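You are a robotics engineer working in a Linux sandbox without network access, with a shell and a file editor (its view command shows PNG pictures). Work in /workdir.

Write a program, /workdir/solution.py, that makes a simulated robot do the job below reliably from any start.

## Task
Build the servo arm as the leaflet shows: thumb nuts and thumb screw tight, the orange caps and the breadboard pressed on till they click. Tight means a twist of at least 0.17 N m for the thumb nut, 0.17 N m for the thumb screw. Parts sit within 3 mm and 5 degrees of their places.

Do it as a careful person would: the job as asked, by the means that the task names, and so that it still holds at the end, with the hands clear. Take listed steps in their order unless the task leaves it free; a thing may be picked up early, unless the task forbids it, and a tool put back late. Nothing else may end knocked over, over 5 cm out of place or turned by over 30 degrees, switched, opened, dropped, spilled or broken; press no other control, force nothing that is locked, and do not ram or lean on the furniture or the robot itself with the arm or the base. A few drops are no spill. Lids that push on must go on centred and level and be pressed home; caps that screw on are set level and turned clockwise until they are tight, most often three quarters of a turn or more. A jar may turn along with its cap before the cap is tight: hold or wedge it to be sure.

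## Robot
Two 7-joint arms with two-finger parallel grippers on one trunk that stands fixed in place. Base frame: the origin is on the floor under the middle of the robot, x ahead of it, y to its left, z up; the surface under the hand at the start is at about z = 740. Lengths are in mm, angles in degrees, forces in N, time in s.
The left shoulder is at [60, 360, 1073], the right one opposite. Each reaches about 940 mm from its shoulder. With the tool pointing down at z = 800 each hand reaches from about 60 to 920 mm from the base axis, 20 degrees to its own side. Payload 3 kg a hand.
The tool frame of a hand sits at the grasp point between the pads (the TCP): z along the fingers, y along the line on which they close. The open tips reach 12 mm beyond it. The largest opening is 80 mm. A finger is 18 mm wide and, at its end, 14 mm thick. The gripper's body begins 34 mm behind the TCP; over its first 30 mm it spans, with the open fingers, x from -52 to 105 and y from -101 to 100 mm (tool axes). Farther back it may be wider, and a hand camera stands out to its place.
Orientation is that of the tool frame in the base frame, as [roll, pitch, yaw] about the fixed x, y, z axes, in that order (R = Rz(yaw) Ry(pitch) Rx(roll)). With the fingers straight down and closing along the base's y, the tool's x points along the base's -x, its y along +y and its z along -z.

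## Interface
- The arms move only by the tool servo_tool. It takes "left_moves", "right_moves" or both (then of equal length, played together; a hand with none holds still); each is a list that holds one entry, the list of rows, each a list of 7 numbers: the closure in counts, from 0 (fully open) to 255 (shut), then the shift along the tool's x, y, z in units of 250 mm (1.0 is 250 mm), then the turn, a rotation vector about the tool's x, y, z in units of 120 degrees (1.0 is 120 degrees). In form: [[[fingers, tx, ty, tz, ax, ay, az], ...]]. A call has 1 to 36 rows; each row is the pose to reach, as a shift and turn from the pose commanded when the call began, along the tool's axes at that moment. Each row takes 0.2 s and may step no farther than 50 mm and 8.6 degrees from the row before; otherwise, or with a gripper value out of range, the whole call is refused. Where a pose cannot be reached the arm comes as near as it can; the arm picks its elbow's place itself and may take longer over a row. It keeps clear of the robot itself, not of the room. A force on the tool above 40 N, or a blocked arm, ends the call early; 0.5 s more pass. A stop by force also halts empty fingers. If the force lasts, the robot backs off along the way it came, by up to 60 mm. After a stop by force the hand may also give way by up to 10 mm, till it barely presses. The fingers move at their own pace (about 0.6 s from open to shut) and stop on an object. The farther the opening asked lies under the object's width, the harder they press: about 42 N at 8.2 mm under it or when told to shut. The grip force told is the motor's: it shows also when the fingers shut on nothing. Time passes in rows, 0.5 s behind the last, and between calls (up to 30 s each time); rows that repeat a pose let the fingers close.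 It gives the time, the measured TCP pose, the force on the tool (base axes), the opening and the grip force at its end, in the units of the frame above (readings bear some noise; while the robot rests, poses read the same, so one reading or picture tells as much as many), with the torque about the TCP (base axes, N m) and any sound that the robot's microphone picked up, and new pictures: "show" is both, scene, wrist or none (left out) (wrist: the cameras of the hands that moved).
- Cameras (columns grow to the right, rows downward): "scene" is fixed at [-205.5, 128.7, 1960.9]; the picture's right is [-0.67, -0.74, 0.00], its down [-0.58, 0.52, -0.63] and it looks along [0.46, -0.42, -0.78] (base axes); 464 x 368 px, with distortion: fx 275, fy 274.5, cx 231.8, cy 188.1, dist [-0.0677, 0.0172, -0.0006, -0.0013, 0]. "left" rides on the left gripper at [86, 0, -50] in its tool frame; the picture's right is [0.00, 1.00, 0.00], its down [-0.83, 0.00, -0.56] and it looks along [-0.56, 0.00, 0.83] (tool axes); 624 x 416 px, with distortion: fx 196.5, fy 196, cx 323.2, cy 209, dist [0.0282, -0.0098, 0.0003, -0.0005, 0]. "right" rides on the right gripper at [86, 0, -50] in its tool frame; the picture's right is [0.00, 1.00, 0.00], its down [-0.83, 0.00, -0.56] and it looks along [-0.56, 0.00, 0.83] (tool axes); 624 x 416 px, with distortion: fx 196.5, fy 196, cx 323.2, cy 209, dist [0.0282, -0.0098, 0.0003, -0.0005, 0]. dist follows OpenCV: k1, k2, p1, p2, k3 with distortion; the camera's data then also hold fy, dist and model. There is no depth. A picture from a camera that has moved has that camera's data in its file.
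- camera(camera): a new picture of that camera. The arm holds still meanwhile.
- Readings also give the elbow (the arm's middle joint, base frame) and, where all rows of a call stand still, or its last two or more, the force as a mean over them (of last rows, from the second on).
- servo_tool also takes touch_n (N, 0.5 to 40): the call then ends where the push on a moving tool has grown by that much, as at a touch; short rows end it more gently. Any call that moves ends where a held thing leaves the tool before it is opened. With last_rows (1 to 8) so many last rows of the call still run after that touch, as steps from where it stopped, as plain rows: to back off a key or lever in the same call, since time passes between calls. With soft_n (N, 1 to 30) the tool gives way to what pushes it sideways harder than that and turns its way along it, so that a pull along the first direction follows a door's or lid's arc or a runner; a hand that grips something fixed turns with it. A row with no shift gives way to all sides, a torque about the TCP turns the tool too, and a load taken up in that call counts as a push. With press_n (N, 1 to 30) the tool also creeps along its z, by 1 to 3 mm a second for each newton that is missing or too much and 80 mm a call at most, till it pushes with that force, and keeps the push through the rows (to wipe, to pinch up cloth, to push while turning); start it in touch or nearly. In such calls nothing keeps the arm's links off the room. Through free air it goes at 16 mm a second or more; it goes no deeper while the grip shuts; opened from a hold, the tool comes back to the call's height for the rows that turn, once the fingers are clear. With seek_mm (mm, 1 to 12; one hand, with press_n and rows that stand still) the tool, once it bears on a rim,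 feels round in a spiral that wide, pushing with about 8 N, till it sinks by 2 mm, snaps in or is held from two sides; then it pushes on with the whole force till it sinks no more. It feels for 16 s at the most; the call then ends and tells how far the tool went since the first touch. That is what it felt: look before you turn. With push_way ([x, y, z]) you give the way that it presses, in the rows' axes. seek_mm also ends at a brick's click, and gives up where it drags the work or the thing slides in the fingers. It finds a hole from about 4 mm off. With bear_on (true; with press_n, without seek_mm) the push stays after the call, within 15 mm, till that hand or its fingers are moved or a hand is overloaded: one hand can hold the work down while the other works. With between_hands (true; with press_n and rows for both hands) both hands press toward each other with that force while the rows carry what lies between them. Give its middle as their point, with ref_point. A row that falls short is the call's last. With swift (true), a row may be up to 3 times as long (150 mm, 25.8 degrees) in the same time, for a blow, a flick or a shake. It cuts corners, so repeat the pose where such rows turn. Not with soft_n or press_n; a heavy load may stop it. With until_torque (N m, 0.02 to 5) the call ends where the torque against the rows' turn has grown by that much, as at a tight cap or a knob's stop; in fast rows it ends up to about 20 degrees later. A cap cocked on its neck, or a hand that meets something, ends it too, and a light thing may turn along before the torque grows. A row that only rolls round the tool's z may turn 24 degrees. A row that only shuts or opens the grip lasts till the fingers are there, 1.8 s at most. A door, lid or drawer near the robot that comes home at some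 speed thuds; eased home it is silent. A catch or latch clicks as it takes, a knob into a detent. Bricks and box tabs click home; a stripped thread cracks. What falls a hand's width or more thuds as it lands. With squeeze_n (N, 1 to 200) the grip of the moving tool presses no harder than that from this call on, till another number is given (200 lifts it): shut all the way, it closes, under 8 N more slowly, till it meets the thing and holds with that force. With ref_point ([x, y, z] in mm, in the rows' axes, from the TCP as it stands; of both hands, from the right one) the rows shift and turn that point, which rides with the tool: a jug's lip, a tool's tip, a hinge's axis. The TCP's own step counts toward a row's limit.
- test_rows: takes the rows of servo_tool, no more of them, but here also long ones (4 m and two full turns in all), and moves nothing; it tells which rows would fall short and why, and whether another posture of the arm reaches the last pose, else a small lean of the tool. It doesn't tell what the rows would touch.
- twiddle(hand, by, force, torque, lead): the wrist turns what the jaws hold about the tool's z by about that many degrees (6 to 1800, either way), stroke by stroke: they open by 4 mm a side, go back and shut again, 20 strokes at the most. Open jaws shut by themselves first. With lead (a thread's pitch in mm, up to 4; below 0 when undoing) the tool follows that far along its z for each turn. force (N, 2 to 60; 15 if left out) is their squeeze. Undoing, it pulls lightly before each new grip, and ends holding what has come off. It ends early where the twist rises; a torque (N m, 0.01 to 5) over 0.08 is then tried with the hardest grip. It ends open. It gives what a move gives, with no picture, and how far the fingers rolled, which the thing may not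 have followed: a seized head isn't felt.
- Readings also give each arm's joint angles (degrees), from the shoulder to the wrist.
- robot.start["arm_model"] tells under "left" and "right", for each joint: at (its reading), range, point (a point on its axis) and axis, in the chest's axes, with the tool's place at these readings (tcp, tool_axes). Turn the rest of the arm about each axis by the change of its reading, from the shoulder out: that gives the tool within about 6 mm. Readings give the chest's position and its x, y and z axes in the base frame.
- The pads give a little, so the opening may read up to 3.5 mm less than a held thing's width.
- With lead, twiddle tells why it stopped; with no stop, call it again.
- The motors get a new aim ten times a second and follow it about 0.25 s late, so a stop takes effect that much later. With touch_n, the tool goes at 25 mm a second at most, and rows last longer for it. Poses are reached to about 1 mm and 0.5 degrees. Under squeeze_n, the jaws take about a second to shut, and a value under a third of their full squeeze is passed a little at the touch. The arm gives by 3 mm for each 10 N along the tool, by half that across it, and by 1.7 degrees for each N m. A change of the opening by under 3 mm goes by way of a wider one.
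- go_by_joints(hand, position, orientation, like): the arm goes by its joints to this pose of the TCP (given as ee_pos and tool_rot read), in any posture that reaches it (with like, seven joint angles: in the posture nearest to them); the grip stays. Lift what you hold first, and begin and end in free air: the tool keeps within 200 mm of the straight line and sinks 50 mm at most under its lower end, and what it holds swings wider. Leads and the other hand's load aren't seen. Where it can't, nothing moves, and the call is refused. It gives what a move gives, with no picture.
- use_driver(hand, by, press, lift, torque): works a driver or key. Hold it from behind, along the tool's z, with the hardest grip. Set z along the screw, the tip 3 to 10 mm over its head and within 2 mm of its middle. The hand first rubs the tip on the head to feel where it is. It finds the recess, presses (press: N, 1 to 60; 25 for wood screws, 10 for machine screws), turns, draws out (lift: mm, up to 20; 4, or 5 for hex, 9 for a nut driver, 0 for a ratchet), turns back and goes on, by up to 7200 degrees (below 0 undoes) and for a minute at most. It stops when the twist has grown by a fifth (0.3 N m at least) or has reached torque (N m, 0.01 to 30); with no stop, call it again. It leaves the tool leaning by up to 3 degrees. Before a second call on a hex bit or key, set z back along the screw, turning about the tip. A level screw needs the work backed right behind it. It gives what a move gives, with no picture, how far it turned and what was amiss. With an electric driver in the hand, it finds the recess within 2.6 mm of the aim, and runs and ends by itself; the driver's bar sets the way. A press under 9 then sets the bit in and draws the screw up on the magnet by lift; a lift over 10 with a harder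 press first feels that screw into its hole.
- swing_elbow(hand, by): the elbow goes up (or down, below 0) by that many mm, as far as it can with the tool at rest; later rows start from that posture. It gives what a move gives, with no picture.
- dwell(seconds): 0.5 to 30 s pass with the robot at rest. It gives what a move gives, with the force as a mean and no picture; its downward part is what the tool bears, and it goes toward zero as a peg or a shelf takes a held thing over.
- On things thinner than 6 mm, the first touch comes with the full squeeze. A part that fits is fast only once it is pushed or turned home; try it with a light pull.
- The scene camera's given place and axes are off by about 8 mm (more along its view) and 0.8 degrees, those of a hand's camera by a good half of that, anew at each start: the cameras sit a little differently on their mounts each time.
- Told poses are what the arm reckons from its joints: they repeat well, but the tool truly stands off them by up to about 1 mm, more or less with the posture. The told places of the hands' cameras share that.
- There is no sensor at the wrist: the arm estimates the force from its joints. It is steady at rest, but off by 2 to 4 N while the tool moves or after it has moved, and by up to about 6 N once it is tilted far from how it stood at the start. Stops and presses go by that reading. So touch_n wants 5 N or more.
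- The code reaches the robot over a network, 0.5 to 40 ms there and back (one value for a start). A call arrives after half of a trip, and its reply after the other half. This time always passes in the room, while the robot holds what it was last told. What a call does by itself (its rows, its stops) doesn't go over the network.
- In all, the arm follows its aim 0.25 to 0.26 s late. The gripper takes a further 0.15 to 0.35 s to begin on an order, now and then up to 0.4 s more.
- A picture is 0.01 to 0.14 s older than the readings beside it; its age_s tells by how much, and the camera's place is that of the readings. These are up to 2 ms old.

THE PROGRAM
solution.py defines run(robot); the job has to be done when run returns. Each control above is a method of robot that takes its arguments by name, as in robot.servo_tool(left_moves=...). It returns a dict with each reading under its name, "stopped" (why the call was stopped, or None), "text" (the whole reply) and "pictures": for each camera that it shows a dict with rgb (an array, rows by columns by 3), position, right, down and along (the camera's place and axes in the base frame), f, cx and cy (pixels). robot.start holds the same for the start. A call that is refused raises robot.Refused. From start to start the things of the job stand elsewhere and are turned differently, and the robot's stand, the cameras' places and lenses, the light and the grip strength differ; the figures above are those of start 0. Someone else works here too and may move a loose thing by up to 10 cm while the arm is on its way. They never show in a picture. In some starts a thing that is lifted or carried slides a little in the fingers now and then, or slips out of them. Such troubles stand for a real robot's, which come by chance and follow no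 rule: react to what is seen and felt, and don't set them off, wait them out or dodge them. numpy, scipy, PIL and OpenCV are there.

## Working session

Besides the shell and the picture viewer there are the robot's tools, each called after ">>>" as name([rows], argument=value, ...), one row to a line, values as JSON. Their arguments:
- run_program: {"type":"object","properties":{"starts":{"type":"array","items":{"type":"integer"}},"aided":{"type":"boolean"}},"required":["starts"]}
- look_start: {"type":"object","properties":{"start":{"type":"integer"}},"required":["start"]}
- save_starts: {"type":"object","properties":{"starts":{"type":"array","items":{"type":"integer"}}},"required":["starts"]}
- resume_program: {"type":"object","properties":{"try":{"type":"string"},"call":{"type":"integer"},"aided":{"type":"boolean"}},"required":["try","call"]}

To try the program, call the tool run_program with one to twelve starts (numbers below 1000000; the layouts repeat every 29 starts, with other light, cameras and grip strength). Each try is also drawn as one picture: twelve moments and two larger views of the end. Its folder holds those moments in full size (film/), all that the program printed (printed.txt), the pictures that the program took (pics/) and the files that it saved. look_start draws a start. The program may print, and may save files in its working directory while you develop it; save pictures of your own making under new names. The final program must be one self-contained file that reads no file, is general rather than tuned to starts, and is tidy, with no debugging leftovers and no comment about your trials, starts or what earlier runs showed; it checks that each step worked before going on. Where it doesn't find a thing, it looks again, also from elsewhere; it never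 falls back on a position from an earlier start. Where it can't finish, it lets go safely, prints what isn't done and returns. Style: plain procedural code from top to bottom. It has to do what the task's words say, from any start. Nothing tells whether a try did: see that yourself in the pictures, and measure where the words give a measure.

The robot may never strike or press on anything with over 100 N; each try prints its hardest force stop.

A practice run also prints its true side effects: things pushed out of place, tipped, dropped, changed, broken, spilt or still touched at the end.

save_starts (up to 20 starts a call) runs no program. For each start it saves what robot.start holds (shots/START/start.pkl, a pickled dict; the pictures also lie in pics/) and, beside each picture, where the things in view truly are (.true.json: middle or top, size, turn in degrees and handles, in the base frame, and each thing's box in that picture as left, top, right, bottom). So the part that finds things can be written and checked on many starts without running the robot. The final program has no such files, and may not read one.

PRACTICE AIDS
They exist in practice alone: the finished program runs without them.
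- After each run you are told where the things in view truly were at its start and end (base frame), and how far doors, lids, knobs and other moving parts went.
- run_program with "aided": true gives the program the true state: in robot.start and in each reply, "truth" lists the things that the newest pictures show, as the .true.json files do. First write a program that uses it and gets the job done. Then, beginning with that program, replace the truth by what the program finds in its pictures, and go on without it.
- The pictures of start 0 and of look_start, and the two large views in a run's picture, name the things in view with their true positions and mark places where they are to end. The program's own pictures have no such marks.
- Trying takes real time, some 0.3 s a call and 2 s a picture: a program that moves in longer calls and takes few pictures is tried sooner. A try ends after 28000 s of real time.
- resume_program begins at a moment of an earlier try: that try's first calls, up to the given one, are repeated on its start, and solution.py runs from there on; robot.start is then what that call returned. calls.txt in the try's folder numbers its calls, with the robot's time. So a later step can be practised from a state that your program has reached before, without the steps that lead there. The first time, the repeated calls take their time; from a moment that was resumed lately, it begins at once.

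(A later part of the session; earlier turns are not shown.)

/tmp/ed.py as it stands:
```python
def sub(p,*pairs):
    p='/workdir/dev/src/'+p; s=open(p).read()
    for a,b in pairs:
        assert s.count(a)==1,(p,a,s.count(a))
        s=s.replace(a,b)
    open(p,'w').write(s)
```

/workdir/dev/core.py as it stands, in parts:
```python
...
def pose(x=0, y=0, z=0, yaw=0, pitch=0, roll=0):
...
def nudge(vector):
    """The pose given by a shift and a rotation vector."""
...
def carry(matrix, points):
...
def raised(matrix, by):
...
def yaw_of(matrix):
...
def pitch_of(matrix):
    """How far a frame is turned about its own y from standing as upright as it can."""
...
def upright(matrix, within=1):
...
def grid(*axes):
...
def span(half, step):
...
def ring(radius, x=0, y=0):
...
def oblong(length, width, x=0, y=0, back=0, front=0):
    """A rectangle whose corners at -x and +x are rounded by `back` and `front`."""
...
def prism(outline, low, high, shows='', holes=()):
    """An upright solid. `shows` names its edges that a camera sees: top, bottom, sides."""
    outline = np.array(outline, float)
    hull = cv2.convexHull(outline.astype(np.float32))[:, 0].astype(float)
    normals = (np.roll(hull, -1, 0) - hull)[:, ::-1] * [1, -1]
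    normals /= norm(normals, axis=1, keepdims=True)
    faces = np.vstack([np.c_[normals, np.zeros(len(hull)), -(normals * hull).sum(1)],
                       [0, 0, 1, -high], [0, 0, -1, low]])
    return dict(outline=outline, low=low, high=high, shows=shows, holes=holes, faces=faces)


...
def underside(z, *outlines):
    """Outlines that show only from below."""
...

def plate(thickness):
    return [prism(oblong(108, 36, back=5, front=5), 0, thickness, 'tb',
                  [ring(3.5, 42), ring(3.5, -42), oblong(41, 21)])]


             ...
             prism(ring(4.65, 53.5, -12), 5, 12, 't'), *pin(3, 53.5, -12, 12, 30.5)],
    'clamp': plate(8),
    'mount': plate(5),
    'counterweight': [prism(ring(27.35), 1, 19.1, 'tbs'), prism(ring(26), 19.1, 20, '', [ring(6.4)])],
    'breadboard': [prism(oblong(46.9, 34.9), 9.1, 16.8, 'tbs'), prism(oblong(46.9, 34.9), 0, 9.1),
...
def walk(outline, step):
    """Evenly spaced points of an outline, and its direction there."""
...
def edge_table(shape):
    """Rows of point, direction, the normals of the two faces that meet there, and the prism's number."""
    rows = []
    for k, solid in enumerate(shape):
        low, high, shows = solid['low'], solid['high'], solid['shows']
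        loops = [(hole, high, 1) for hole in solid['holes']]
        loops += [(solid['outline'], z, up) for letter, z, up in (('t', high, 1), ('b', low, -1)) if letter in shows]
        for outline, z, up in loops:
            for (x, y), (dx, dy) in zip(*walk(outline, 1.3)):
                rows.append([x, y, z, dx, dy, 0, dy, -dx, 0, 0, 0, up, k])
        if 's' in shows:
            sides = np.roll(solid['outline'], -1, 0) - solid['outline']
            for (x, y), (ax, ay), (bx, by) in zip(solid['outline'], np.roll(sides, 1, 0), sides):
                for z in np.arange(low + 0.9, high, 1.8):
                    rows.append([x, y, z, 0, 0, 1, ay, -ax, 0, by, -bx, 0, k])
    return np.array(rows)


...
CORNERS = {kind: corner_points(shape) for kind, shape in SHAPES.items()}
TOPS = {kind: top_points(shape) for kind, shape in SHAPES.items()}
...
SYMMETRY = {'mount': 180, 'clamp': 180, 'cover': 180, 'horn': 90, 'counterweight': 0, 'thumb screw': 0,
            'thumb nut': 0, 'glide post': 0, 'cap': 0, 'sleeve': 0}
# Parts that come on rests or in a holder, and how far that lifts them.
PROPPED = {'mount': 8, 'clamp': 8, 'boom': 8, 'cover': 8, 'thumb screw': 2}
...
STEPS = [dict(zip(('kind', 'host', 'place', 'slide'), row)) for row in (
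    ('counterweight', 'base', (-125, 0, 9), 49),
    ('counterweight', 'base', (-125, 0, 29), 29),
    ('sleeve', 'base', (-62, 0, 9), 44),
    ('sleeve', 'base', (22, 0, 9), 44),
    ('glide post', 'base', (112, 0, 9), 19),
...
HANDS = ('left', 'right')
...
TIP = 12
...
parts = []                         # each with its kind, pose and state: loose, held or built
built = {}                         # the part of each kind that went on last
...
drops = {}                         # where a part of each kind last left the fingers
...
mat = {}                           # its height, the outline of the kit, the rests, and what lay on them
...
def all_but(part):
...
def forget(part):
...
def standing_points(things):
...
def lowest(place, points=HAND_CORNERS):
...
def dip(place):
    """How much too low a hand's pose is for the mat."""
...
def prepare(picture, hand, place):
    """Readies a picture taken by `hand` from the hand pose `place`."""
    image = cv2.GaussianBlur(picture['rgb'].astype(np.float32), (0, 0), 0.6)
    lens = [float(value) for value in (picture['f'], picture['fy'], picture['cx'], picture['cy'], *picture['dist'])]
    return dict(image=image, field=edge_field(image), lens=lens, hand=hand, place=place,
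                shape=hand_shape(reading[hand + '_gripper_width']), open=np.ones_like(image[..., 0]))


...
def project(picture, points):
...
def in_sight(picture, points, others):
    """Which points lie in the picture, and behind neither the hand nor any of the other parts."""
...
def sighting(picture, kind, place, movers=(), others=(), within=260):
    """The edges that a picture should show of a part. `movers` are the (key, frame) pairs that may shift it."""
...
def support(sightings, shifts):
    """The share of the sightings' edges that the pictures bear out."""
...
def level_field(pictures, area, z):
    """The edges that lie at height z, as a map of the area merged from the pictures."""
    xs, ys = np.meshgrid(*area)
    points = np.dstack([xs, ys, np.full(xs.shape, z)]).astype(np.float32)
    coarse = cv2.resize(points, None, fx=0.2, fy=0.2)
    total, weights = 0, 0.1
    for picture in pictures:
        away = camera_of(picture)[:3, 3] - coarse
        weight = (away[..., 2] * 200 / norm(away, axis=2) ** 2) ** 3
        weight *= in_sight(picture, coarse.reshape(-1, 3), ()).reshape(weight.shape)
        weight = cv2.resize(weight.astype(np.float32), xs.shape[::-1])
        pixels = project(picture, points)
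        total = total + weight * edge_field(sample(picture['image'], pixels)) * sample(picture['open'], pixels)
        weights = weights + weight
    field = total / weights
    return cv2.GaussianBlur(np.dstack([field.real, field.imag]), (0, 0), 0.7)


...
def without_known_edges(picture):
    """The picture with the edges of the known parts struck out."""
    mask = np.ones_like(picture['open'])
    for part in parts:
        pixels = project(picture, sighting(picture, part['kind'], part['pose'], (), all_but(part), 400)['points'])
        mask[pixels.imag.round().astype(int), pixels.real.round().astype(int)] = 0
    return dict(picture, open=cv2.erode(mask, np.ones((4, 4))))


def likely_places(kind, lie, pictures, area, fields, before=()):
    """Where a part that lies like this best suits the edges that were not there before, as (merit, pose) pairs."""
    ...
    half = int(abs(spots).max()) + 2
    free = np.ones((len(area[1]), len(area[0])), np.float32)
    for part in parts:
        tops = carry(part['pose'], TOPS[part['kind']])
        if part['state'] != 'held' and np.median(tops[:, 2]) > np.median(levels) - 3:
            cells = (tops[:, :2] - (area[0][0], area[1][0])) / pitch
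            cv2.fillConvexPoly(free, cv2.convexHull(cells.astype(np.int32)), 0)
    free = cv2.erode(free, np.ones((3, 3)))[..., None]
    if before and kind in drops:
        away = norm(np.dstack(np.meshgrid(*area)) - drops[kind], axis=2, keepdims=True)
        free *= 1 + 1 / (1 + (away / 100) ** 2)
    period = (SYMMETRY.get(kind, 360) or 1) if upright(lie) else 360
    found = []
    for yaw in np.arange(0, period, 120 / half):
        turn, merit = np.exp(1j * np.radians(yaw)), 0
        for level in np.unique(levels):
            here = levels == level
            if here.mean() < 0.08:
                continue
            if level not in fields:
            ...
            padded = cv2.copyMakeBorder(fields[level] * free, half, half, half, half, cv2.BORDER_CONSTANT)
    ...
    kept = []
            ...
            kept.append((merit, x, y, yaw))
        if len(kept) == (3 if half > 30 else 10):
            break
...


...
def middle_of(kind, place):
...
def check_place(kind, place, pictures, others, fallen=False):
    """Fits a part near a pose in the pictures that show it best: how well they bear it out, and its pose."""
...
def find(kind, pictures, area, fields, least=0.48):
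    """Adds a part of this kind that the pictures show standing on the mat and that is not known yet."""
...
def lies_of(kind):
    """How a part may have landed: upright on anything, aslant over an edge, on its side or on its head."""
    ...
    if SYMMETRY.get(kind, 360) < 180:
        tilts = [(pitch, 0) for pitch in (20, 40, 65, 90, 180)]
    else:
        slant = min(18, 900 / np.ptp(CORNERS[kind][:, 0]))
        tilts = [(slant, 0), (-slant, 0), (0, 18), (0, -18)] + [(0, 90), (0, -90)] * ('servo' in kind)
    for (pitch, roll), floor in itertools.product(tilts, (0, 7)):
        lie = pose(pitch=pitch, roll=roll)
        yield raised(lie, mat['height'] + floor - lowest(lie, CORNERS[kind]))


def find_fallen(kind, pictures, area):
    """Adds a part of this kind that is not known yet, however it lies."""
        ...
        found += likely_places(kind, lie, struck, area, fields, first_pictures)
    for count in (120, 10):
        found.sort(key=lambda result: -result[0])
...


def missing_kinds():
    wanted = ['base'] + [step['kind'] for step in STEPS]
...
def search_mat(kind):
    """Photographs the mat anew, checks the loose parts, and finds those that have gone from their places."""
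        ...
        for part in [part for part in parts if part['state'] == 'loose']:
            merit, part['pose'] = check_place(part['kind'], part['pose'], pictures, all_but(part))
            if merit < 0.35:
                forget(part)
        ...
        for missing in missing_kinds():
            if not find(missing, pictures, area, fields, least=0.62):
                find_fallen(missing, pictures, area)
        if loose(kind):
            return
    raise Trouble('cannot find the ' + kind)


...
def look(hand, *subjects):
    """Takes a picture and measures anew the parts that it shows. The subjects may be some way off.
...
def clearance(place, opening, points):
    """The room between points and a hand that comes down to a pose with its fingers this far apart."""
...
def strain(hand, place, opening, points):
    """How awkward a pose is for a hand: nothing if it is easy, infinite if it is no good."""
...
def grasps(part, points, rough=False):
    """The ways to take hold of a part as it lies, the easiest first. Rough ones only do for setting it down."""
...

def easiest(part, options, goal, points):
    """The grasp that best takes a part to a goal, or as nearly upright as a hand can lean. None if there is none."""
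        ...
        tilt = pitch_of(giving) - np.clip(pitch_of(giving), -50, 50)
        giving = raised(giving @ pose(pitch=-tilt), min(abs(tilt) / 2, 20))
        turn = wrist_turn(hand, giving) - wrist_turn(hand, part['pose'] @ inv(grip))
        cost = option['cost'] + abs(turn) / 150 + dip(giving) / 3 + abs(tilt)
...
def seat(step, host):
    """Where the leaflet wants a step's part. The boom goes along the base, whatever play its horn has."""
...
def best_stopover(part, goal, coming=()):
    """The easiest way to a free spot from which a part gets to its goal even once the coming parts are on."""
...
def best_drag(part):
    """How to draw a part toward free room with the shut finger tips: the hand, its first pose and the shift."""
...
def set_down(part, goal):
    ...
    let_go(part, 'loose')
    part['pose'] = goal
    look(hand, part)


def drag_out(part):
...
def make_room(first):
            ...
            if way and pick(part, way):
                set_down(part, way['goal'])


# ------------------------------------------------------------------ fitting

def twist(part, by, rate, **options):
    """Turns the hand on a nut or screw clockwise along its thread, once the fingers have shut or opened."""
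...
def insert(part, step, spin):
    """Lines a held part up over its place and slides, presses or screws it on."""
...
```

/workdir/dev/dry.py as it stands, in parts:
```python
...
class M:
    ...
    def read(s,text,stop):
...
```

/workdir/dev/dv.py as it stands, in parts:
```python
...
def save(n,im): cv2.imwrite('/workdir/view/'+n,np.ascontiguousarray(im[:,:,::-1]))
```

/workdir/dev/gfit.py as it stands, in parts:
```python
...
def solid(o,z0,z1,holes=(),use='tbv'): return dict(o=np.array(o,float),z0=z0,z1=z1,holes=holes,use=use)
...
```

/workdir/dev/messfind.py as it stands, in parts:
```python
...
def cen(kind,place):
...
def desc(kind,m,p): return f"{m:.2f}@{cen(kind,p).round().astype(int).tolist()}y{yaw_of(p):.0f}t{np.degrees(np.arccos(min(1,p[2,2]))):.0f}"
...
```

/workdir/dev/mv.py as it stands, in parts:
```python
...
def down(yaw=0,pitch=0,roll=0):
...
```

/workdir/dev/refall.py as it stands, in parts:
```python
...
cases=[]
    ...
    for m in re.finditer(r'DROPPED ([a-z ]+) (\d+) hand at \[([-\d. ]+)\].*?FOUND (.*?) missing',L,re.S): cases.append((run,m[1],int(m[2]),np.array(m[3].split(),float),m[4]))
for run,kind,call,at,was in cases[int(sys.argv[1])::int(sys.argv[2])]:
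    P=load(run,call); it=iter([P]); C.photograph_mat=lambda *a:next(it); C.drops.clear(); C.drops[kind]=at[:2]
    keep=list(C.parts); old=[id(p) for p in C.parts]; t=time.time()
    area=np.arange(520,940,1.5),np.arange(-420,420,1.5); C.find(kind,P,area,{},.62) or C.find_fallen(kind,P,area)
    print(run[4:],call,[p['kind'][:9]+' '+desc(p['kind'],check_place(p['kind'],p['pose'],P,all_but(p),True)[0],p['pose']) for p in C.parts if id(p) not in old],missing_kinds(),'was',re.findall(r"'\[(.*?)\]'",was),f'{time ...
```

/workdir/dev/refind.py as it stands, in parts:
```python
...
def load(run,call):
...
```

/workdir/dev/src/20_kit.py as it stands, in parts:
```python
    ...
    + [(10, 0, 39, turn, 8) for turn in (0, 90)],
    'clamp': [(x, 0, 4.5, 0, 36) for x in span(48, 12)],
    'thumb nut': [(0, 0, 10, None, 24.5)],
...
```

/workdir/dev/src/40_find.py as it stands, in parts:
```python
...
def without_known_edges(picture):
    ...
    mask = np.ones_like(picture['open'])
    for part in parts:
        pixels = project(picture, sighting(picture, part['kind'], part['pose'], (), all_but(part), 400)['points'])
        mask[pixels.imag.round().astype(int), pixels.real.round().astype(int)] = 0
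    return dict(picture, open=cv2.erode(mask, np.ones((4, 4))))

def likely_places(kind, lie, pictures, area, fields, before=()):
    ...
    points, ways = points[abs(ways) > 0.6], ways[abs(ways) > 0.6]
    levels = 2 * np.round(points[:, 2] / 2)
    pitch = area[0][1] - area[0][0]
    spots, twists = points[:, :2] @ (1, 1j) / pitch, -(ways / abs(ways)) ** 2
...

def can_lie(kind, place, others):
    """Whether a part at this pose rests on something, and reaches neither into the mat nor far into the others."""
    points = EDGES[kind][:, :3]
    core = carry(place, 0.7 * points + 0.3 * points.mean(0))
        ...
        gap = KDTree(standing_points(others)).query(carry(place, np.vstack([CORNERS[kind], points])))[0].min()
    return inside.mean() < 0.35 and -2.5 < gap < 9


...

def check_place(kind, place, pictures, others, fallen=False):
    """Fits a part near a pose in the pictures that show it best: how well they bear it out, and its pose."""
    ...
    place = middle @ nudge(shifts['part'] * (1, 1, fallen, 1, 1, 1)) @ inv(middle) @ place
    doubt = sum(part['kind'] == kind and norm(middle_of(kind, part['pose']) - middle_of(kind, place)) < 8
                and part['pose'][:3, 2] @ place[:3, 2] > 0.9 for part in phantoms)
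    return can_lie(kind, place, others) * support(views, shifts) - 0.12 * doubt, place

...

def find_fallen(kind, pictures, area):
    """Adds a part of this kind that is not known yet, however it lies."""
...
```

```bash
cd /workdir; cp -r dev/src dev/src_034; python3 - <<'EOT'
import sys,re; sys.path.insert(0,'/tmp')
from ed import sub
sub('20_kit.py',
('''def plate(thickness):
    return [prism(oblong(108, 36, back=5, front=5), 0, thickness, 'tb',
                  [ring(3.5, 42), ring(3.5, -42), oblong(41, 21)])]
''','''def plate(low, high):
    return prism(oblong(108, 36, back=5, front=5), low, high, 'tb', [ring(3.5, 42), ring(3.5, -42), oblong(41, 21)])
'''),
("""    'clamp': plate(8),
    'mount': plate(5),
""","""    'clamp': [plate(2.5, 8), *(prism(oblong(23.6, 36, x, 0, 5, 5), 0, 2.5, 'b') for x in (-42.2, 42.2)),
              *underside(0, ring(3.5, 42), ring(3.5, -42))],
    'mount': [plate(0, 5)],
"""),
("""        loops = [(hole, high, 1) for hole in solid['holes']]
        loops += [(solid['outline'], z, up) for letter, z, up in (('t', high, 1), ('b', low, -1)) if letter in shows]
        for outline, z, up in loops:
            for (x, y), (dx, dy) in zip(*walk(outline, 1.3)):
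                rows.append([x, y, z, dx, dy, 0, dy, -dx, 0, 0, 0, up, k])
""","""        tops = [*solid['holes']] + [solid['outline']] * ('t' in shows)
        loops = [(outline, high, 1, 1) for outline in tops]
        loops += [(hole, low, -1, 0) for hole in solid['holes']]
        loops += [(solid['outline'], low, -1, 'b' in shows)] * ('t' in shows or 'b' in shows)
        for outline, z, up, from_the_side in loops:
            for (x, y), (dx, dy) in zip(*walk(outline, 1.3)):
                rows.append([x, y, z, dx, dy, 0, dy * from_the_side, -dx * from_the_side, 0, 0, 0, up, k])
"""),
("""        tops = [*solid['holes']] + [solid['outline']] * ('t' in shows)
        loops = [(outline, high, 1, 1) for outline in tops]
        loops += [(hole, low, -1, 0) for hole in solid['holes']]
""","""        loops = [(hole, z, up, up > 0) for z, up in ((high, 1), (low, -1)) for hole in solid['holes']]
        loops += [(solid['outline'], high, 1, True)] * ('t' in shows)
"""),
('''`shows` names its edges that a camera sees: top, bottom, sides."""''','''`shows` names its edges that a camera sees from above: top, bottom, sides."""'''),
("""# Parts that come on rests""","""# Parts that are the same upside down.
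REVERSIBLE = ('counterweight', 'sleeve', 'mount', 'cover')
# Parts that come on rests"""))
sub('30_see.py',("open=np.ones_like(image[..., 0]))","open=np.ones_like(image[..., 0]), screens=())"))
sub('40_find.py',
("coarse.reshape(-1, 3), ())","coarse.reshape(-1, 3), picture['screens'])"),
('''"""The picture with the edges of the known parts struck out."""''','''"""The picture with the edges of the known parts struck out, and what lies behind these parts left aside."""'''),
("np.ones((4, 4))))","np.ones((4, 4))), screens=list(parts))"),
("""    if before and kind in drops:
        away = norm(np.dstack(np.meshgrid(*area)) - drops[kind], axis=2, keepdims=True)
        free *= 1 + 1 / (1 + (away / 100) ** 2)
""",""),
("""        tilts = [(pitch, 0) for pitch in (20, 40, 65, 90, 180)]
    else:
        slant = min(18, 900 / np.ptp(CORNERS[kind][:, 0]))
        tilts = [(slant, 0), (-slant, 0), (0, 18), (0, -18)] + [(0, 90), (0, -90)] * ('servo' in kind)
    for (pitch, roll), floor in itertools.product(tilts, (0, 7)):
        lie = pose(pitch=pitch, roll=roll)
        yield raised(lie, mat['height'] + floor - lowest(lie, CORNERS[kind]))
""","""        lies = [pose(pitch=pitch) @ pose(yaw=spin) for pitch in (20, 40, 65, 90, 115, 150, 180)
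                for spin in ((0, 30, 60) if SYMMETRY[kind] else [0])]
    else:
        length = np.ptp(CORNERS[kind][:, 0])
        lies = [pose(roll=roll) for roll in (18, -18, 45, -45, 70, -70, 90, -90, 115, -115, 155, -155, 180)]
        lies += [pose(0, 0, 0, 0, side * min(18, 900 / length), roll) for side, roll in grid((-1, 1), (0, 180))]
        lies += [pose(pitch=pitch) for pitch in (45, -45, 90, -90) if length < 60]
    for lie, floor in itertools.product(lies, (0, 8)):
        if lie[2, 2] > -0.1 or kind not in REVERSIBLE:
            yield raised(lie, mat['height'] + floor - lowest(lie, CORNERS[kind]))
"""),
("    for count in (120, 10):","    for count in (250, 12):"),
("""def missing_kinds():""","""def check_side_up(part, pictures):
    \"\"\"Takes a flat part to lie upside down if the pictures bear that out better.\"\"\"
    over = part['pose'] @ pose(z=CORNERS[part['kind']][:, 2].max(), roll=180)
    merit, place = check_place(part['kind'], over, pictures, all_but(part), fallen=True)
    if merit > check_place(part['kind'], part['pose'], pictures, all_but(part), fallen=True)[0]:
        part['pose'] = place


def missing_kinds():"""),
("""            if not find(missing, pictures, area, fields, least=0.62):
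                find_fallen(missing, pictures, area)
""","""            if not find(missing, pictures, area, fields, least=0.62):
                near = [axis[abs(axis - at) < 150] for axis, at in zip(area, drops.get(missing, ()))]
                find_fallen(missing, pictures, near if near and rise >= 0 else area)
            elif missing == 'clamp':
                check_side_up(parts[-1], pictures)
"""),
("""            merit, part['pose'] = check_place(part['kind'], part['pose'], pictures, all_but(part))
""","""            merit, part['pose'] = check_place(part['kind'], part['pose'], pictures, all_but(part))
"""))
sub('60_plan.py',
("""        giving = raised(giving @ pose(pitch=-tilt), min(abs(tilt) / 2, 20))
""","""        if tilt:
            giving = tipped(part['kind'], giving @ pose(pitch=-tilt) @ grip, end) @ inv(grip)
"""),
("""def easiest(""","""def tipped(kind, lie, end):
    \"\"\"Where to let go of a tilted part, so that it falls over its lowest corner into the pose `end`.\"\"\"
    corner = CORNERS[kind][carry(lie, CORNERS[kind])[:, 2].argmin()]
    return pose(*carry(end, corner * (1, 1, 0)) - carry(lie, corner)) @ lie


def easiest("""))
sub('70_work.py',("""    part['pose'] = goal
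    look(hand, part)
""","""    part['pose'] = goal
    drops[part['kind']] = goal[:2, 3]
    look(hand, part)
"""),
("""        set_down(part, way['goal'])
        return False
    if not insert""","""        set_down(part, way['goal'])
        if not upright(way['goal']):
            forget(part)
            search_mat(kind)
        return False
    if not insert"""))
EOT
bash dev/mk.sh; awk 'length>120' dev/core.py; python3 - <<'EOT'
p='/workdir/dev/refall.py'; s=open(p).read()
s=s.replace("C.find(kind,P,area,{},.62) or C.find_fallen(kind,P,area)","near=[a[abs(a-x)<150] for a,x in zip(area,at)]; (kind=='clamp' and C.check_side_up(C.parts[-1],P)) if C.find(kind,P,area,{},.62) else C.find_fallen(kind,P,near)")
s=s.replace("for run,kind,call,at,was in cases[","cases=[c for c in cases if os.environ.get('ONLY','') in ('',) or any(k in c[1] for k in os.environ['ONLY'].split(','))]\nfor run,kind,call,at,was in cases[")
open(p,'w').write(s)
EOT
export OMP_NUM_THREADS=1 OPENBLAS_NUM_THREADS=1 ONLY=horn,servo,boom,clamp; (timeout 570 python3 dev/refall.py 0 2 034 > /tmp/r0.txt 2>&1 &) ; timeout 570 python3 dev/refall.py 1 2 034 > /tmp/r1.txt 2>&1; sleep 5; cat /tmp/r0.txt /tmp/r1.txt
```

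```text
start10 201 ['pan servo 0.55@[662, 57, 763]y-93t114'] [] was [] 91s
start7 329 ['clamp 0.62@[726, -29, 762]y91t179'] [] was ['726.7 -28.3 756.5'] 99s
start11 548 ['boom 0.67@[699, -67, 759]y-98t173'] [] was ['699.7 -65.9 767.4'] 178s
start8 352 ['clamp 0.81@[728, -17, 760]y89t180'] [] was ['727.7 -17.2 754.5'] 95s
start9 263 ['clamp 0.75@[690, -81, 762]y90t0'] [] was ['689.9 -80.8 757.7'] 1s
```

```bash
cd /workdir; cat /tmp/r0.txt /tmp/r1.txt; ps aux | grep -c "[r]efall"; ls dev/src; cat solution.py | head -5
```

```text
start10 201 ['pan servo 0.55@[662, 57, 763]y-93t114'] [] was [] 91s
start7 329 ['clamp 0.62@[726, -29, 762]y91t179'] [] was ['726.7 -28.3 756.5'] 99s
start8 410 ['clamp 0.77@[770, 0, 790]y89t0'] [] was ['770.3 -0.4 788.2'] 94s
start9 504 [] ['horn'] was [] 47s
start11 548 ['boom 0.67@[699, -67, 759]y-98t173'] [] was ['699.7 -65.9 767.4'] 178s
start8 352 ['clamp 0.81@[728, -17, 760]y89t180'] [] was ['727.7 -17.2 754.5'] 95s
start9 263 ['clamp 0.75@[690, -81, 762]y90t0'] [] was ['689.9 -80.8 757.7'] 1s
0
10_head.py
20_kit.py
25_move.py
30_see.py
40_find.py
50_look.py
60_plan.py
70_work.py
80_run.py
import sys
sys.path.insert(0,'/workdir/dev')
from hs import *
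def run(robot):
    inject({7:{2:.85,5:.74,7:.62},8:{3:.9,4:.7,5:.82,7:.75},9:{10:.8,11:.6,14:.7,17:.7},10:{6:.7,12:.8,13:.7,16:.8},11:{8:.85,11:.8,15:.7,18:.85,19:.85}})
```

```bash
cd /workdir; cat > /tmp/t1.py <<'EOT'
import sys; sys.path.insert(0,'/workdir/dev')
from refind import *
P=load('034_start9',504); S=[without_known_edges(p) for p in P]; kind='horn'; c=np.array([746,-38,773])
area = [a[abs(a-x)<150] for a,x in zip((np.arange(520, 940, 1.5), np.arange(-420, 420, 1.5)),(742,-42))]
found=[];fields={}
for lie in C.lies_of(kind): found+=C.likely_places(kind,lie,S,area,fields,C.first_pictures)
found.sort(key=lambda r:-r[0]); print(len(found),[round(float(found[k][0]),2) for k in (0,50,250)])
n=0
for k,(m,p) in enumerate(found):
    if norm(middle_of(kind,p)-c)<12 and n<14: n+=1; print(k,desc(kind,m,p),'->',desc(kind,*check_place(kind,p,P,C.parts,True)))
ims=[np.clip(norm(fields[z],axis=2)*400,0,255).T[::-1,::-1] for z in (762,768,774,780,786)]
save('m.png',cv2.resize(np.dstack([np.hstack(ims)]*3).astype(np.uint8),None,fx=1.5,fy=1.5))
EOT
python3 /tmp/t1.py
```

```text
580 [0.39, 0.29, 0.17]
209 0.19@[739, -38, 778]y60t0 -> 0.33@[742, -38, 774]y61t3
217 0.18@[740, -38, 774]y80t0 -> 0.31@[742, -38, 773]y81t2
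237 0.17@[744, -39, 770]y60t0 -> 0.30@[742, -39, 773]y55t1
239 0.17@[739, -38, 778]y20t0 -> 0.30@[740, -38, 776]y14t3
240 0.17@[743, -40, 769]y49t20 -> 0.25@[745, -39, 765]y45t22
241 0.17@[746, -38, 761]y-17t20 -> 0.00@[748, -36, 757]y-23t21
244 0.17@[740, -38, 774]y40t0 -> 0.32@[740, -38, 776]y39t1
250 0.17@[744, -40, 769]y83t20 -> 0.24@[746, -40, 767]y83t22
252 0.17@[743, -39, 769]y62t20 -> 0.28@[745, -38, 767]y60t17
258 0.16@[743, -39, 769]y26t20 -> 0.28@[745, -39, 766]y24t21
260 0.16@[744, -41, 769]y117t20 -> 0.27@[747, -41, 766]y117t23
264 0.16@[744, -40, 769]y104t20 -> 0.27@[745, -40, 768]y99t23
269 0.16@[746, -40, 769]y-161t20 -> 0.31@[744, -40, 770]y-158t21
274 0.16@[743, -39, 769]y-9t20 -> 0.28@[745, -38, 767]y-8t18
```

```bash
cd /workdir; python3 - <<'EOT'
import sys,re; sys.path.insert(0,'/tmp')
from ed import sub
sub('40_find.py',("""    levels = 2 * np.round(points[:, 2] / 2)
""","""    spacing = 2 if upright(lie) else 4
    levels = spacing * np.round(points[:, 2] / spacing)
"""),("""    for count in (250, 12):
        found.sort(key=lambda result: -result[0])
        found = [check_place(kind, place, pictures, parts, fallen=True) for _, place in found[:count]]
""","""    for count in (600, 30, 8):
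        found.sort(key=lambda result: -result[0])
        found = [check_place(kind, place, pictures, parts, fallen=True) for _, place in found[:count]]
"""))
EOT
bash dev/mk.sh; python3 - <<'EOT'
s=open('/tmp/t1.py').read()
s=s[:s.index('n=0')]+"""
R=[(k,m,p,*check_place(kind,p,P,C.parts,True)) for k,(m,p) in enumerate(found) if norm(middle_of(kind,p)-c)<14]
for k,m,p,m2,p2 in sorted(R,key=lambda r:-r[3])[:10]: print(k,desc(kind,m,p),'->',desc(kind,m2,p2))
print([desc(kind,*f) for f in found[:60:6]])
"""
open('/tmp/t1.py','w').write(s)
EOT
python3 /tmp/t1.py
```

```text
580 [0.46, 0.34, 0.18]
356 0.15@[744, -39, 770]y-147t40 -> 0.42@[745, -38, 772]y-145t46
293 0.17@[744, -39, 770]y-168t40 -> 0.41@[745, -38, 774]y-165t43
439 0.14@[745, -38, 770]y-107t40 -> 0.40@[745, -38, 773]y-117t39
367 0.15@[746, -38, 771]y149t150 -> 0.38@[744, -38, 775]y137t148
393 0.15@[746, -39, 770]y-102t40 -> 0.37@[744, -38, 774]y-116t41
396 0.15@[745, -39, 770]y-142t40 -> 0.35@[747, -39, 772]y-134t44
240 0.19@[739, -38, 778]y60t0 -> 0.33@[742, -38, 774]y61t3
411 0.14@[745, -39, 766]y50t0 -> 0.32@[748, -38, 763]y46t3
279 0.17@[740, -38, 774]y40t0 -> 0.32@[740, -38, 776]y39t1
372 0.15@[745, -40, 770]y-179t40 -> 0.32@[745, -39, 773]y-177t43
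['0.46@[681, 22, 773]y178t90', '0.43@[679, -43, 773]y178t90', '0.42@[693, -43, 773]y178t90', '0.40@[681, 23, 773]y-94t90', '0.38@[683, -40, 773]y-86t90', '0.37@[683, -43, 765]y94t90', '0.36@[693, -41, 765]y-174t90', '0.35@[679, 27, 772]y142t65', '0.34@[678, -48, 773]y-168t115', '0.34@[679, -48, 773]y-146t115']
```

```bash
cd /workdir; python3 - <<'EOT'
import sys,re; sys.path.insert(0,'/tmp')
from ed import sub
sub('40_find.py',("""    for count in (600, 30, 8):
        found.sort(key=lambda result: -result[0])
        found = [check_place(kind, place, pictures, parts, fallen=True) for _, place in found[:count]]
    merit, place = max(found, key=lambda result: result[0], default=(0, None))
    if merit > 0.48:
""","""    found.sort(key=lambda result: -result[0])
    found = [check_place(kind, place, pictures, parts, fallen=True) for _, place in found[:500]]
    best = []
    for merit, place in sorted(found, key=lambda result: -result[0]):
        if len(best) < 4 and all(norm(middle_of(kind, place) - middle_of(kind, other)) > 12 for _, other in best):
            best.append(climb(kind, merit, place, pictures))
    merit, place = max(best, key=lambda result: result[0], default=(0, None))
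    if merit > 0.5:
"""),
("""def find_fallen(""","""def climb(kind, merit, place, pictures):
    \"\"\"Rocks a fallen part's pose about, and keeps whatever the pictures bear out better.\"\"\"
    for angle, axis in itertools.product((22, 22, 22, 10), np.vstack([np.eye(3), -np.eye(3)])):
        middle = place @ pose(*middle_of(kind, pose()))
        trial = middle @ nudge(np.r_[0, 0, 0, angle * axis]) @ inv(middle) @ place
        result = check_place(kind, trial, pictures, parts, fallen=True)
        if result[0] > merit + 0.01:
            merit, place = result
    return merit, place


def find_fallen("""),
("""    for part in parts:
        pixels = project(picture, sighting(picture, part['kind'], part['pose'], (), all_but(part), 400)['points'])
        mask[pixels.imag.round().astype(int), pixels.real.round().astype(int)] = 0
""","""    rests = np.vstack([mat['rests'] - (0, 0, down) for down in (0, 4, 8)])
    known = [sighting(picture, part['kind'], part['pose'], (), all_but(part), 400)['points'] for part in parts]
    pixels = project(picture, np.vstack([*known, rests[in_sight(picture, rests, parts)]]))
    mask[pixels.imag.round().astype(int), pixels.real.round().astype(int)] = 0
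"""),
("the edges of the known parts struck out, and what lies behind these parts left aside.","the edges of the known parts and the rests struck out, and blind behind the parts."))
EOT
bash dev/mk.sh; export OMP_NUM_THREADS=1 OPENBLAS_NUM_THREADS=1; (ONLY=horn,pan timeout 280 python3 dev/refall.py 0 1 034 > /tmp/r0.txt 2>&1 &) ; ONLY=sleeve,screw,post,counter timeout 280 python3 dev/refall.py 0 1 033_start1 033_start2 033_start4 > /tmp/r1.txt 2>&1; cat /tmp/r0.txt /tmp/r1.txt
```

```text
start10 201 ['pan servo 0.55@[662, 57, 763]y-92t114'] [] was [] 112s
start1 102 [] ['sleeve'] was [] 23s
start103 137 ['glide pos 0.65@[771, 270, 775]y0t0'] [] was ['769.1 269.9 748.7'] 1s
start106 76 ['counterwe 0.64@[740, 34, 769]y0t0'] [] was ['740.9 35.2 756.5'] 31s
start2 136 ['glide pos 0.54@[711, 231, 776]y23t0'] [] was ['710.8 230.7 749.6'] 35s
start2 583 ['thumb scr 0.70@[685, -81, 764]y36t179'] [] was ['678.5 -22.4 752.9'] 40s
start4 58 ['counterwe 0.70@[763, 157, 766]y98t14'] [] was ['763.7 154.3 755.6'] 28s
```

```bash
cd /workdir; cat /tmp/r0.txt; cat > /tmp/t6.py <<'EOT'
import sys; sys.path.insert(0,'/workdir/dev')
from refind import *
run,call,kind=sys.argv[1],int(sys.argv[2]),sys.argv[3]; c=np.array(sys.argv[4:7],float)
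P=load(run,call); S=[without_known_edges(p) for p in P]
area = [a[abs(a-x)<150] for a,x in zip((np.arange(520, 940, 1.5), np.arange(-420, 420, 1.5)),c)]
found=[];fields={}
for lie in C.lies_of(kind): found+=C.likely_places(kind,lie,S,area,fields,C.first_pictures)
found.sort(key=lambda r:-r[0]); print(len(found))
R=[(k,m,p,*check_place(kind,p,P,C.parts,True)) for k,(m,p) in enumerate(found) if norm(middle_of(kind,p)-c)<14]
for k,m,p,m2,p2 in sorted(R,key=lambda r:-r[3])[:5]: print(k,desc(kind,m,p),'->',desc(kind,m2,p2),'->',desc(kind,*climb(kind,m2,p2,P)))
print([desc(kind,*f) for f in found[:40:5]])
ims=[np.clip(norm(fields[z],axis=2)*400,0,255).T[::-1,::-1] for z in (756,764,772)]
save(f'm{call}.png',cv2.resize(np.dstack([np.hstack(ims)]*3).astype(np.uint8),None,fx=2,fy=2))
EOT
export OMP_NUM_THREADS=1 OPENBLAS_NUM_THREADS=1; (python3 /tmp/t6.py 034_start9 504 horn 746 -38 773 > /tmp/r0.txt 2>&1 &); python3 /tmp/t6.py 033_start1 102 sleeve 685 136 757; sleep 25; cat /tmp/r0.txt
```

```text
start10 201 ['pan servo 0.55@[662, 57, 763]y-92t114'] [] was [] 112s
230
48 0.15@[684, 131, 757]y93t90 -> 0.43@[685, 136, 757]y-33t90 -> 0.59@[684, 137, 757]y66t88
33 0.16@[684, 130, 757]y-87t90 -> 0.41@[685, 136, 757]y-92t90 -> 0.57@[684, 136, 757]y81t92
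6 0.20@[688, 136, 757]y13t90 -> 0.31@[685, 136, 757]y145t91 -> 0.33@[689, 136, 760]y-167t103
192 0.09@[685, 138, 765]y0t0 -> 0.29@[685, 137, 763]y0t1 -> 0.29@[685, 137, 763]y0t1
204 0.08@[694, 136, 765]y0t0 -> 0.29@[694, 137, 765]y0t0 -> 0.30@[695, 137, 765]y-22t0
['0.23@[798, 143, 769]y-140t65', '0.20@[803, 145, 765]y-140t90', '0.19@[812, 122, 761]y-173t65', '0.17@[791, 165, 757]y93t90', '0.17@[703, 126, 757]y173t90', '0.17@[813, 145, 769]y-27t65', '0.16@[640, 99, 813]y0t0', '0.16@[824, 153, 761]y-53t65']
start9 504 ['horn 0.58@[746, -38, 774]y-129t68'] [] was [] 71s
```

View /workdir/view/m102.png

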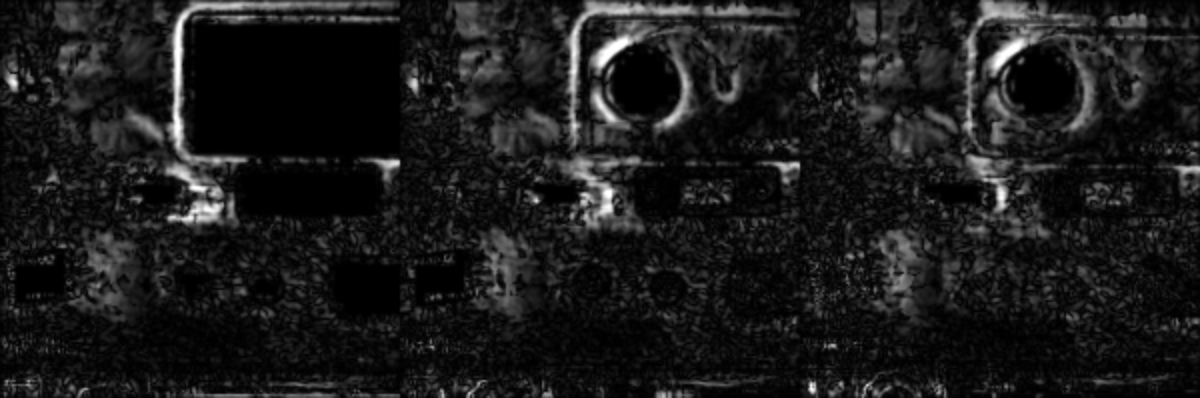

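```bash
cd /workdir; python3 - <<'EOT'
import sys,re; sys.path.insert(0,'/tmp')
from ed import sub
sub('40_find.py',("""    found.sort(key=lambda result: -result[0])
    found = [check_place(kind, place, pictures, parts, fallen=True) for _, place in found[:500]]
""","""    for count in (400, 80):
        found.sort(key=lambda result: -result[0])
        found = [check_place(kind, place, pictures, parts, fallen=True) for _, place in found[:count]]
"""),("len(best) < 4","len(best) < 6"))
EOT
bash dev/mk.sh; export OMP_NUM_THREADS=1 OPENBLAS_NUM_THREADS=1; (ONLY=horn,sleeve timeout 200 python3 dev/refall.py 0 1 034 033_start5 > /tmp/r0.txt 2>&1 &) ; ONLY=sleeve timeout 280 python3 dev/refall.py 0 1 033_start1  > /tmp/r1.txt 2>&1; cat > /tmp/t7.py <<'EOT'
import sys; sys.path.insert(0,'/workdir/dev')
from refind import *
from messfind import cen
def cenpose(kind,c,R): return pose(*c)@R@pose(*-cen(kind,pose()))
for run,call,k,c,R in (('034_start9',504,10,(746,-38,773),pose(yaw=170)@pose(pitch=68)@pose(yaw=22)),
   ('034_start10',201,6,(662,57,764),pose(yaw=-93,roll=-115)),('034_start7',329,7,(726,-29,762),pose(yaw=91,roll=180)),
   ('033_start2',583,12,(685,-81,764),pose(roll=180)),('033_start1',102,2,(685,136,757),pose(yaw=90,pitch=90)),
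   ('034_start11',548,11,(699,-66,760),pose(yaw=-97,roll=180,pitch=-7))):
    P=load(run,call); kind=STEPS[k]['kind']; t=time.time(); m,pl=check_place(kind,cenpose(kind,c,R),P,C.parts,True)
    part=dict(kind=kind,pose=pl,state='loose'); C.parts.append(part); w=best_stopover(part,seat(STEPS[k],C.built[STEPS[k]['host']]))
    if w: a,b=pl@inv(w['grip']),w['goal']@inv(w['grip']); print(kind,round(m,2),w['hand'],round(w['cost']),w['width'],'take',a[:3,3].round(),round(pitch_of(a)),'give',b[:3,3].round(),round(pitch_of(b)),desc(kind,0,w['goal']),'dip',round(dip(b)),f'{time.time()-t:.0f}s')
    else: d=best_drag(part); print(kind,round(m,2),'drag',d and (d[0],d[1][:3,3].round(),round(pitch_of(d[1])),d[2].round()))
EOT
python3 /tmp/t7.py; cat /tmp/r0.txt /tmp/r1.txt
```

```text
horn 0.57 left 16 32 take [739. -38. 785.] -20 give [618. 136. 768.] 47 0.00@[621, 143, 758]y89t0 dip 0 3s
pan servo 0.56 left 66 39.5 take [661.  57. 775.] 30 give [685. 173. 774.] -50 0.00@[696, 173, 773]y-91t34 dip 36 2s
clamp 0.64 drag ('right', array([718., -29., 775.]), 0, array([-36.,   0.,   0.]))
thumb screw 0.71 right 110 4 take [680. -84. 783.] -35 give [623. -31. 770.] 50 0.00@[622, -51, 763]y5t95 dip 0 25s
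sleeve 0.57 drag ('left', array([685., 120., 776.]), 0, array([-28., -23.,   0.]))
boom 0.67 right 103 44 take [ 692. -121.  782.] 50 give [620.  -0. 894.] -50 0.00@[620, 32, 844]y-90t73 dip 0 1s
start7 110 ['sleeve 0.74@[746, 62, 770]y-0t0'] [] was ['746.8 62.8 757.9'] 34s
start8 113 ['sleeve 0.66@[698, 209, 761]y-0t0'] [] was ['698.1 208.9 748.7'] 0s
start1 102 ['sleeve 0.00@[684, 144, 759]y-56t116'] [] was [] 39s
```

```bash
cd /workdir; python3 - <<'EOT'
import sys,re; sys.path.insert(0,'/tmp')
from ed import sub
sub('40_find.py',('''def can_lie(kind, place, others):
    """Whether a part at this pose rests on something, and reaches neither into the mat nor far into the others."""
''','''def misfit(kind, place, others):
    """What speaks against a part's pose, from 0 to 1: it floats, or reaches into the mat or into the others."""
'''),("    return inside.mean() < 0.35 and -2.5 < gap < 9\n","    return 0.7 * inside.mean() if -2.5 < gap < 9 else 1\n"),
("can_lie(kind, place, others) * support(views, shifts) - 0.12 * doubt","support(views, shifts) - misfit(kind, place, others) - 0.12 * doubt"))
EOT
bash dev/mk.sh; export OMP_NUM_THREADS=1 OPENBLAS_NUM_THREADS=1; (ONLY=horn,sleeve timeout 200 python3 dev/refall.py 0 1 033_start1 034_start9 > /tmp/r0.txt 2>&1 &) ; cat > /tmp/t8.py <<'EOT'
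import sys; sys.path.insert(0,'/workdir/dev')
from refind import *
from messfind import cen
def cenpose(kind,c,R): return pose(*c)@R@pose(*-cen(kind,pose()))
P=load('034_start7',329); k=7; kind='clamp'
for c in ((726,-29,762),(690,-29,761),(690,-80,761),(720,220,753)):
    pl=cenpose(kind,c,pose(yaw=91,roll=180)); t=time.time()
    part=dict(kind=kind,pose=pl,state='loose'); C.parts.append(part); n=len(grasps(part,standing_points(all_but(part)),True)); w=best_stopover(part,seat(STEPS[k],C.built[STEPS[k]['host']]))
    if w: a,b=pl@inv(w['grip']),w['goal']@inv(w['grip']); print(n,w['hand'],round(w['cost']),w['width'],'take',a[:3,3].round(),round(pitch_of(a)),'give',b[:3,3].round(),round(pitch_of(b)),desc(kind,0,w['goal']),'dip',round(dip(b)),f'{time.time()-t:.0f}s')
    else: print(n,'none')
    forget(part)
EOT
python3 /tmp/t8.py; sleep 75; cat /tmp/r0.txt
```

```text
0 none
0 none
0 none
50 left 126 36 take [720. 222. 765.] -10 give [698. 287. 807.] 50 0.00@[698, 297, 799]y89t120 dip 0 1s
start1 102 [] ['sleeve'] was [] 35s
start9 504 ['horn 0.58@[745, -38, 775]y-133t64'] [] was [] 88s
start5 121 ['sleeve 0.66@[747, 42, 771]y0t0'] [] was ['745.8 42.6 758.1'] 29s
start5 473 ['horn 0.74@[665, -130, 758]y15t0'] [] was ['664.1 -129.5 749.3'] 1s
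```

```bash
cd /workdir; python3 - <<'EOT'
import sys,re; sys.path.insert(0,'/tmp')
from ed import sub
sub('40_find.py',("""        if len(best) < 6 and all(norm(middle_of(kind, place) - middle_of(kind, other)) > 12 for _, other in best):
""","""        if len(best) < 16 and not any(alike(kind, place, other) for _, other in best):
"""),
("""    doubt = sum(part['kind'] == kind and norm(middle_of(kind, part['pose']) - middle_of(kind, place)) < 8
                and part['pose'][:3, 2] @ place[:3, 2] > 0.9 for part in phantoms)
""","""    doubt = sum(part['kind'] == kind and alike(kind, place, part['pose']) for part in phantoms)
"""),
("""def check_place(""","""def alike(kind, place, other):
    return norm(middle_of(kind, place) - middle_of(kind, other)) < 9 and place[:3, 2] @ other[:3, 2] > 0.9


def check_place("""))
EOT
bash dev/mk.sh; export OMP_NUM_THREADS=1 OPENBLAS_NUM_THREADS=1; (ONLY=sleeve timeout 200 python3 dev/refall.py 0 1 033_start1 > /tmp/r2.txt 2>&1 &) ; cat > /tmp/t8.py <<'EOT'
import sys; sys.path.insert(0,'/workdir/dev')
from refind import *
from messfind import cen
def cenpose(kind,c,R): return pose(*c)@R@pose(*-cen(kind,pose()))
P=load('034_start7',329); k=7; kind='clamp'
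pl=cenpose(kind,(690,-80,761),pose(yaw=91,roll=180)); pts=standing_points(C.parts); print([p['kind'] for p in C.parts])
for lean in (0,20,-20,40):
    touch=pl@pose(0,0,6.1,0); taking=touch@pose(pitch=lean-pitch_of(touch))@pose(z=TIP-3.5)
    print(taking[:3,3].round(1),round(yaw_of(taking)),round(pitch_of(taking)),clearance(taking,44,carry(pl,TOPS[kind])),clearance(taking,44,pts),[strain(h,taking,44,pts) for h in HANDS])
EOT
python3 /tmp/t8.py; sleep 45; cat /tmp/r2.txt
```

```text
['base', 'boom', 'counterweight', 'counterweight', 'breadboard', 'pan servo', 'right claw finger', 'left claw finger', 'cover', 'horn', 'claw servo', 'thumb screw', 'thumb nut', 'thumb nut', 'glide post', 'cap', 'cap', 'sleeve', 'sleeve', 'mount']
[690.  -80.  767.4] -89 0 3.9999999999998863 -5.407292117252837 [inf, inf]
[690.1 -82.9 766.9] -89 20 3.9999999999997726 -7.035331983376494 [inf, inf]
[689.9 -77.1 766.9] -89 -20 3.9999999999998863 -11.387457578600902 [inf, inf]
[690.1 -85.5 765.4] -89 40 3.9999999999998863 -28.541534953438372 [inf, inf]
```

```bash
cd /workdir; cat /tmp/r2.txt; python3 - <<'EOT'
import sys,re; sys.path.insert(0,'/tmp')
from ed import sub
sub('20_kit.py',("""    'clamp': [(x, 0, 4.5, 0, 36) for x in span(48, 12)],""","""    'clamp': [(x, 0, z, 0, 36) for x, z in grid(span(48, 12), (-2.5, 4.5))],"""))
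sub('60_plan.py',('''    """Where to let go of a tilted part, so that it falls over its lowest corner into the pose `end`."""
    corner = CORNERS[kind][carry(lie, CORNERS[kind])[:, 2].argmin()]
    return pose(*carry(end, corner * (1, 1, 0)) - carry(lie, corner)) @ lie
''','''    """Where to let go of a tilted part, so that it falls over its lowest corner into the place of the pose `end`."""
    corner = CORNERS[kind][carry(lie, CORNERS[kind])[:, 2].argmin()]
    landing = corner * (1, 1, 0) * np.sign(lie[2, 2])
    return pose(*carry(end, landing) - carry(lie, corner)) @ lie
'''))
EOT
bash dev/mk.sh; cat > /tmp/t8.py <<'EOT'
import sys; sys.path.insert(0,'/workdir/dev')
from refind import *
from messfind import cen
def cenpose(kind,c,R): return pose(*c)@R@pose(*-cen(kind,pose()))
P=load('034_start7',329); k=7; kind='clamp'
for c in ((726,-29,762),(690,-29,761),(690,-80,761),(720,220,753),(690,180,753)):
    pl=cenpose(kind,c,pose(yaw=91,roll=180)); t=time.time()
    part=dict(kind=kind,pose=pl,state='loose'); C.parts.append(part); n=len(grasps(part,standing_points(all_but(part)),True)); w=best_stopover(part,seat(STEPS[k],C.built[STEPS[k]['host']]))
    if w: a,b=pl@inv(w['grip']),w['goal']@inv(w['grip']); print(n,w['hand'],round(w['cost']),w['width'],'take',a[:3,3].round(),round(pitch_of(a)),'give',b[:3,3].round(),round(pitch_of(b)),desc(kind,0,w['goal']),'dip',round(dip(b)),f'{time.time()-t:.0f}s')
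    else: print(n,'none')
    forget(part)
EOT
python3 /tmp/t8.py
```

```text
start1 102 [] ['sleeve'] was [] 47s
19 right 131 36 take [727. -69. 774.] -25 give [666. 179. 846.] 50 0.00@[668, 179, 804]y179t105 dip 0 2s
78 left 130 36 take [690. -32. 773.] 20 give [672. 269. 810.] -50 0.00@[672, 259, 803]y89t110 dip 1 2s
73 left 126 36 take [ 691. -111.  775.] -30 give [724. 286. 776.] 50 0.00@[724, 267, 804]y-91t100 dip 0 2s
276 left 110 36 take [719. 251. 766.] 45 give [696. 181. 835.] -50 0.00@[696, 166, 805]y89t85 dip 0 3s
185 left 112 36 take [690. 186. 766.] 40 give [696. 177. 811.] -50 0.00@[696, 164, 805]y123t90 dip 0 2s
```

```bash
cd /workdir; sed -i 's/1.5)),c)\]/1.5)),(696.2,114.9))]/' /tmp/t6.py; python3 /tmp/t6.py 033_start1 102 sleeve 685 136 757; python3 - <<'EOT'
import sys; sys.path.insert(0,'/workdir/dev')
from refind import *
P=load('033_start1',102)
for yaw in (-90,90,80,100):
    pl=pose(685,136,757,yaw+2)@pose(pitch=90)@pose(z=-12)
    m,p=check_place('sleeve',pl,P,C.parts,True); print(desc('sleeve',m,p),p[:3,2].round(2),misfit('sleeve',p,C.parts))
EOT
```

```text
230
5 0.20@[688, 136, 757]y7t90 -> 0.32@[685, 136, 757]y-180t91 -> 0.38@[684, 141, 758]y-85t88
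185 0.09@[685, 138, 765]y0t0 -> 0.29@[685, 137, 763]y0t1 -> 0.29@[685, 137, 763]y0t1
202 0.08@[694, 136, 765]y0t0 -> 0.29@[694, 137, 765]y0t0 -> 0.30@[695, 137, 765]y-22t0
14 0.18@[688, 137, 757]y-167t90 -> 0.29@[684, 141, 756]y-6t92 -> 0.49@[685, 143, 756]y-95t91
126 0.11@[690, 136, 761]y0t0 -> 0.29@[694, 137, 765]y0t2 -> 0.32@[694, 137, 765]y-32t1
['0.23@[801, 140, 761]y-140t65', '0.20@[688, 136, 757]y7t90', '0.19@[812, 122, 761]y-173t65', '0.18@[829, 153, 757]y120t90', '0.18@[801, 167, 757]y93t90', '0.17@[703, 126, 757]y173t90', '0.17@[813, 145, 769]y-27t65', '0.16@[646, 104, 805]y0t0']
0.55@[685, 136, 757]y66t91 [ 0.05 -1.   -0.02] 0.0
0.58@[685, 136, 757]y61t89 [-0.05  1.    0.02] 0.0
0.54@[685, 137, 757]y50t89 [-0.03  1.    0.02] 0.0
0.52@[684, 136, 757]y101t88 [-0.08  1.    0.03] 0.0
```

```bash
cd /workdir; sed -i 's/itertools.product((22, 22, 22, 10), np.vstack/itertools.product((90, 22, 22, 22, 10), np.vstack/; s/(3 if half > 30 else 10)/(3 if half > 30 else 14)/' dev/src/40_find.py; bash dev/mk.sh; awk 'length>120' dev/core.py; export OMP_NUM_THREADS=1 OPENBLAS_NUM_THREADS=1; (ONLY=sleeve timeout 200 python3 dev/refall.py 0 1 033_start1 > /tmp/r2.txt 2>&1 &) ; timeout 400 python3 dev/dry.py 2>&1 | tail -2; cat /tmp/r2.txt
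```

```text
The servo arm is built.
495 calls
```

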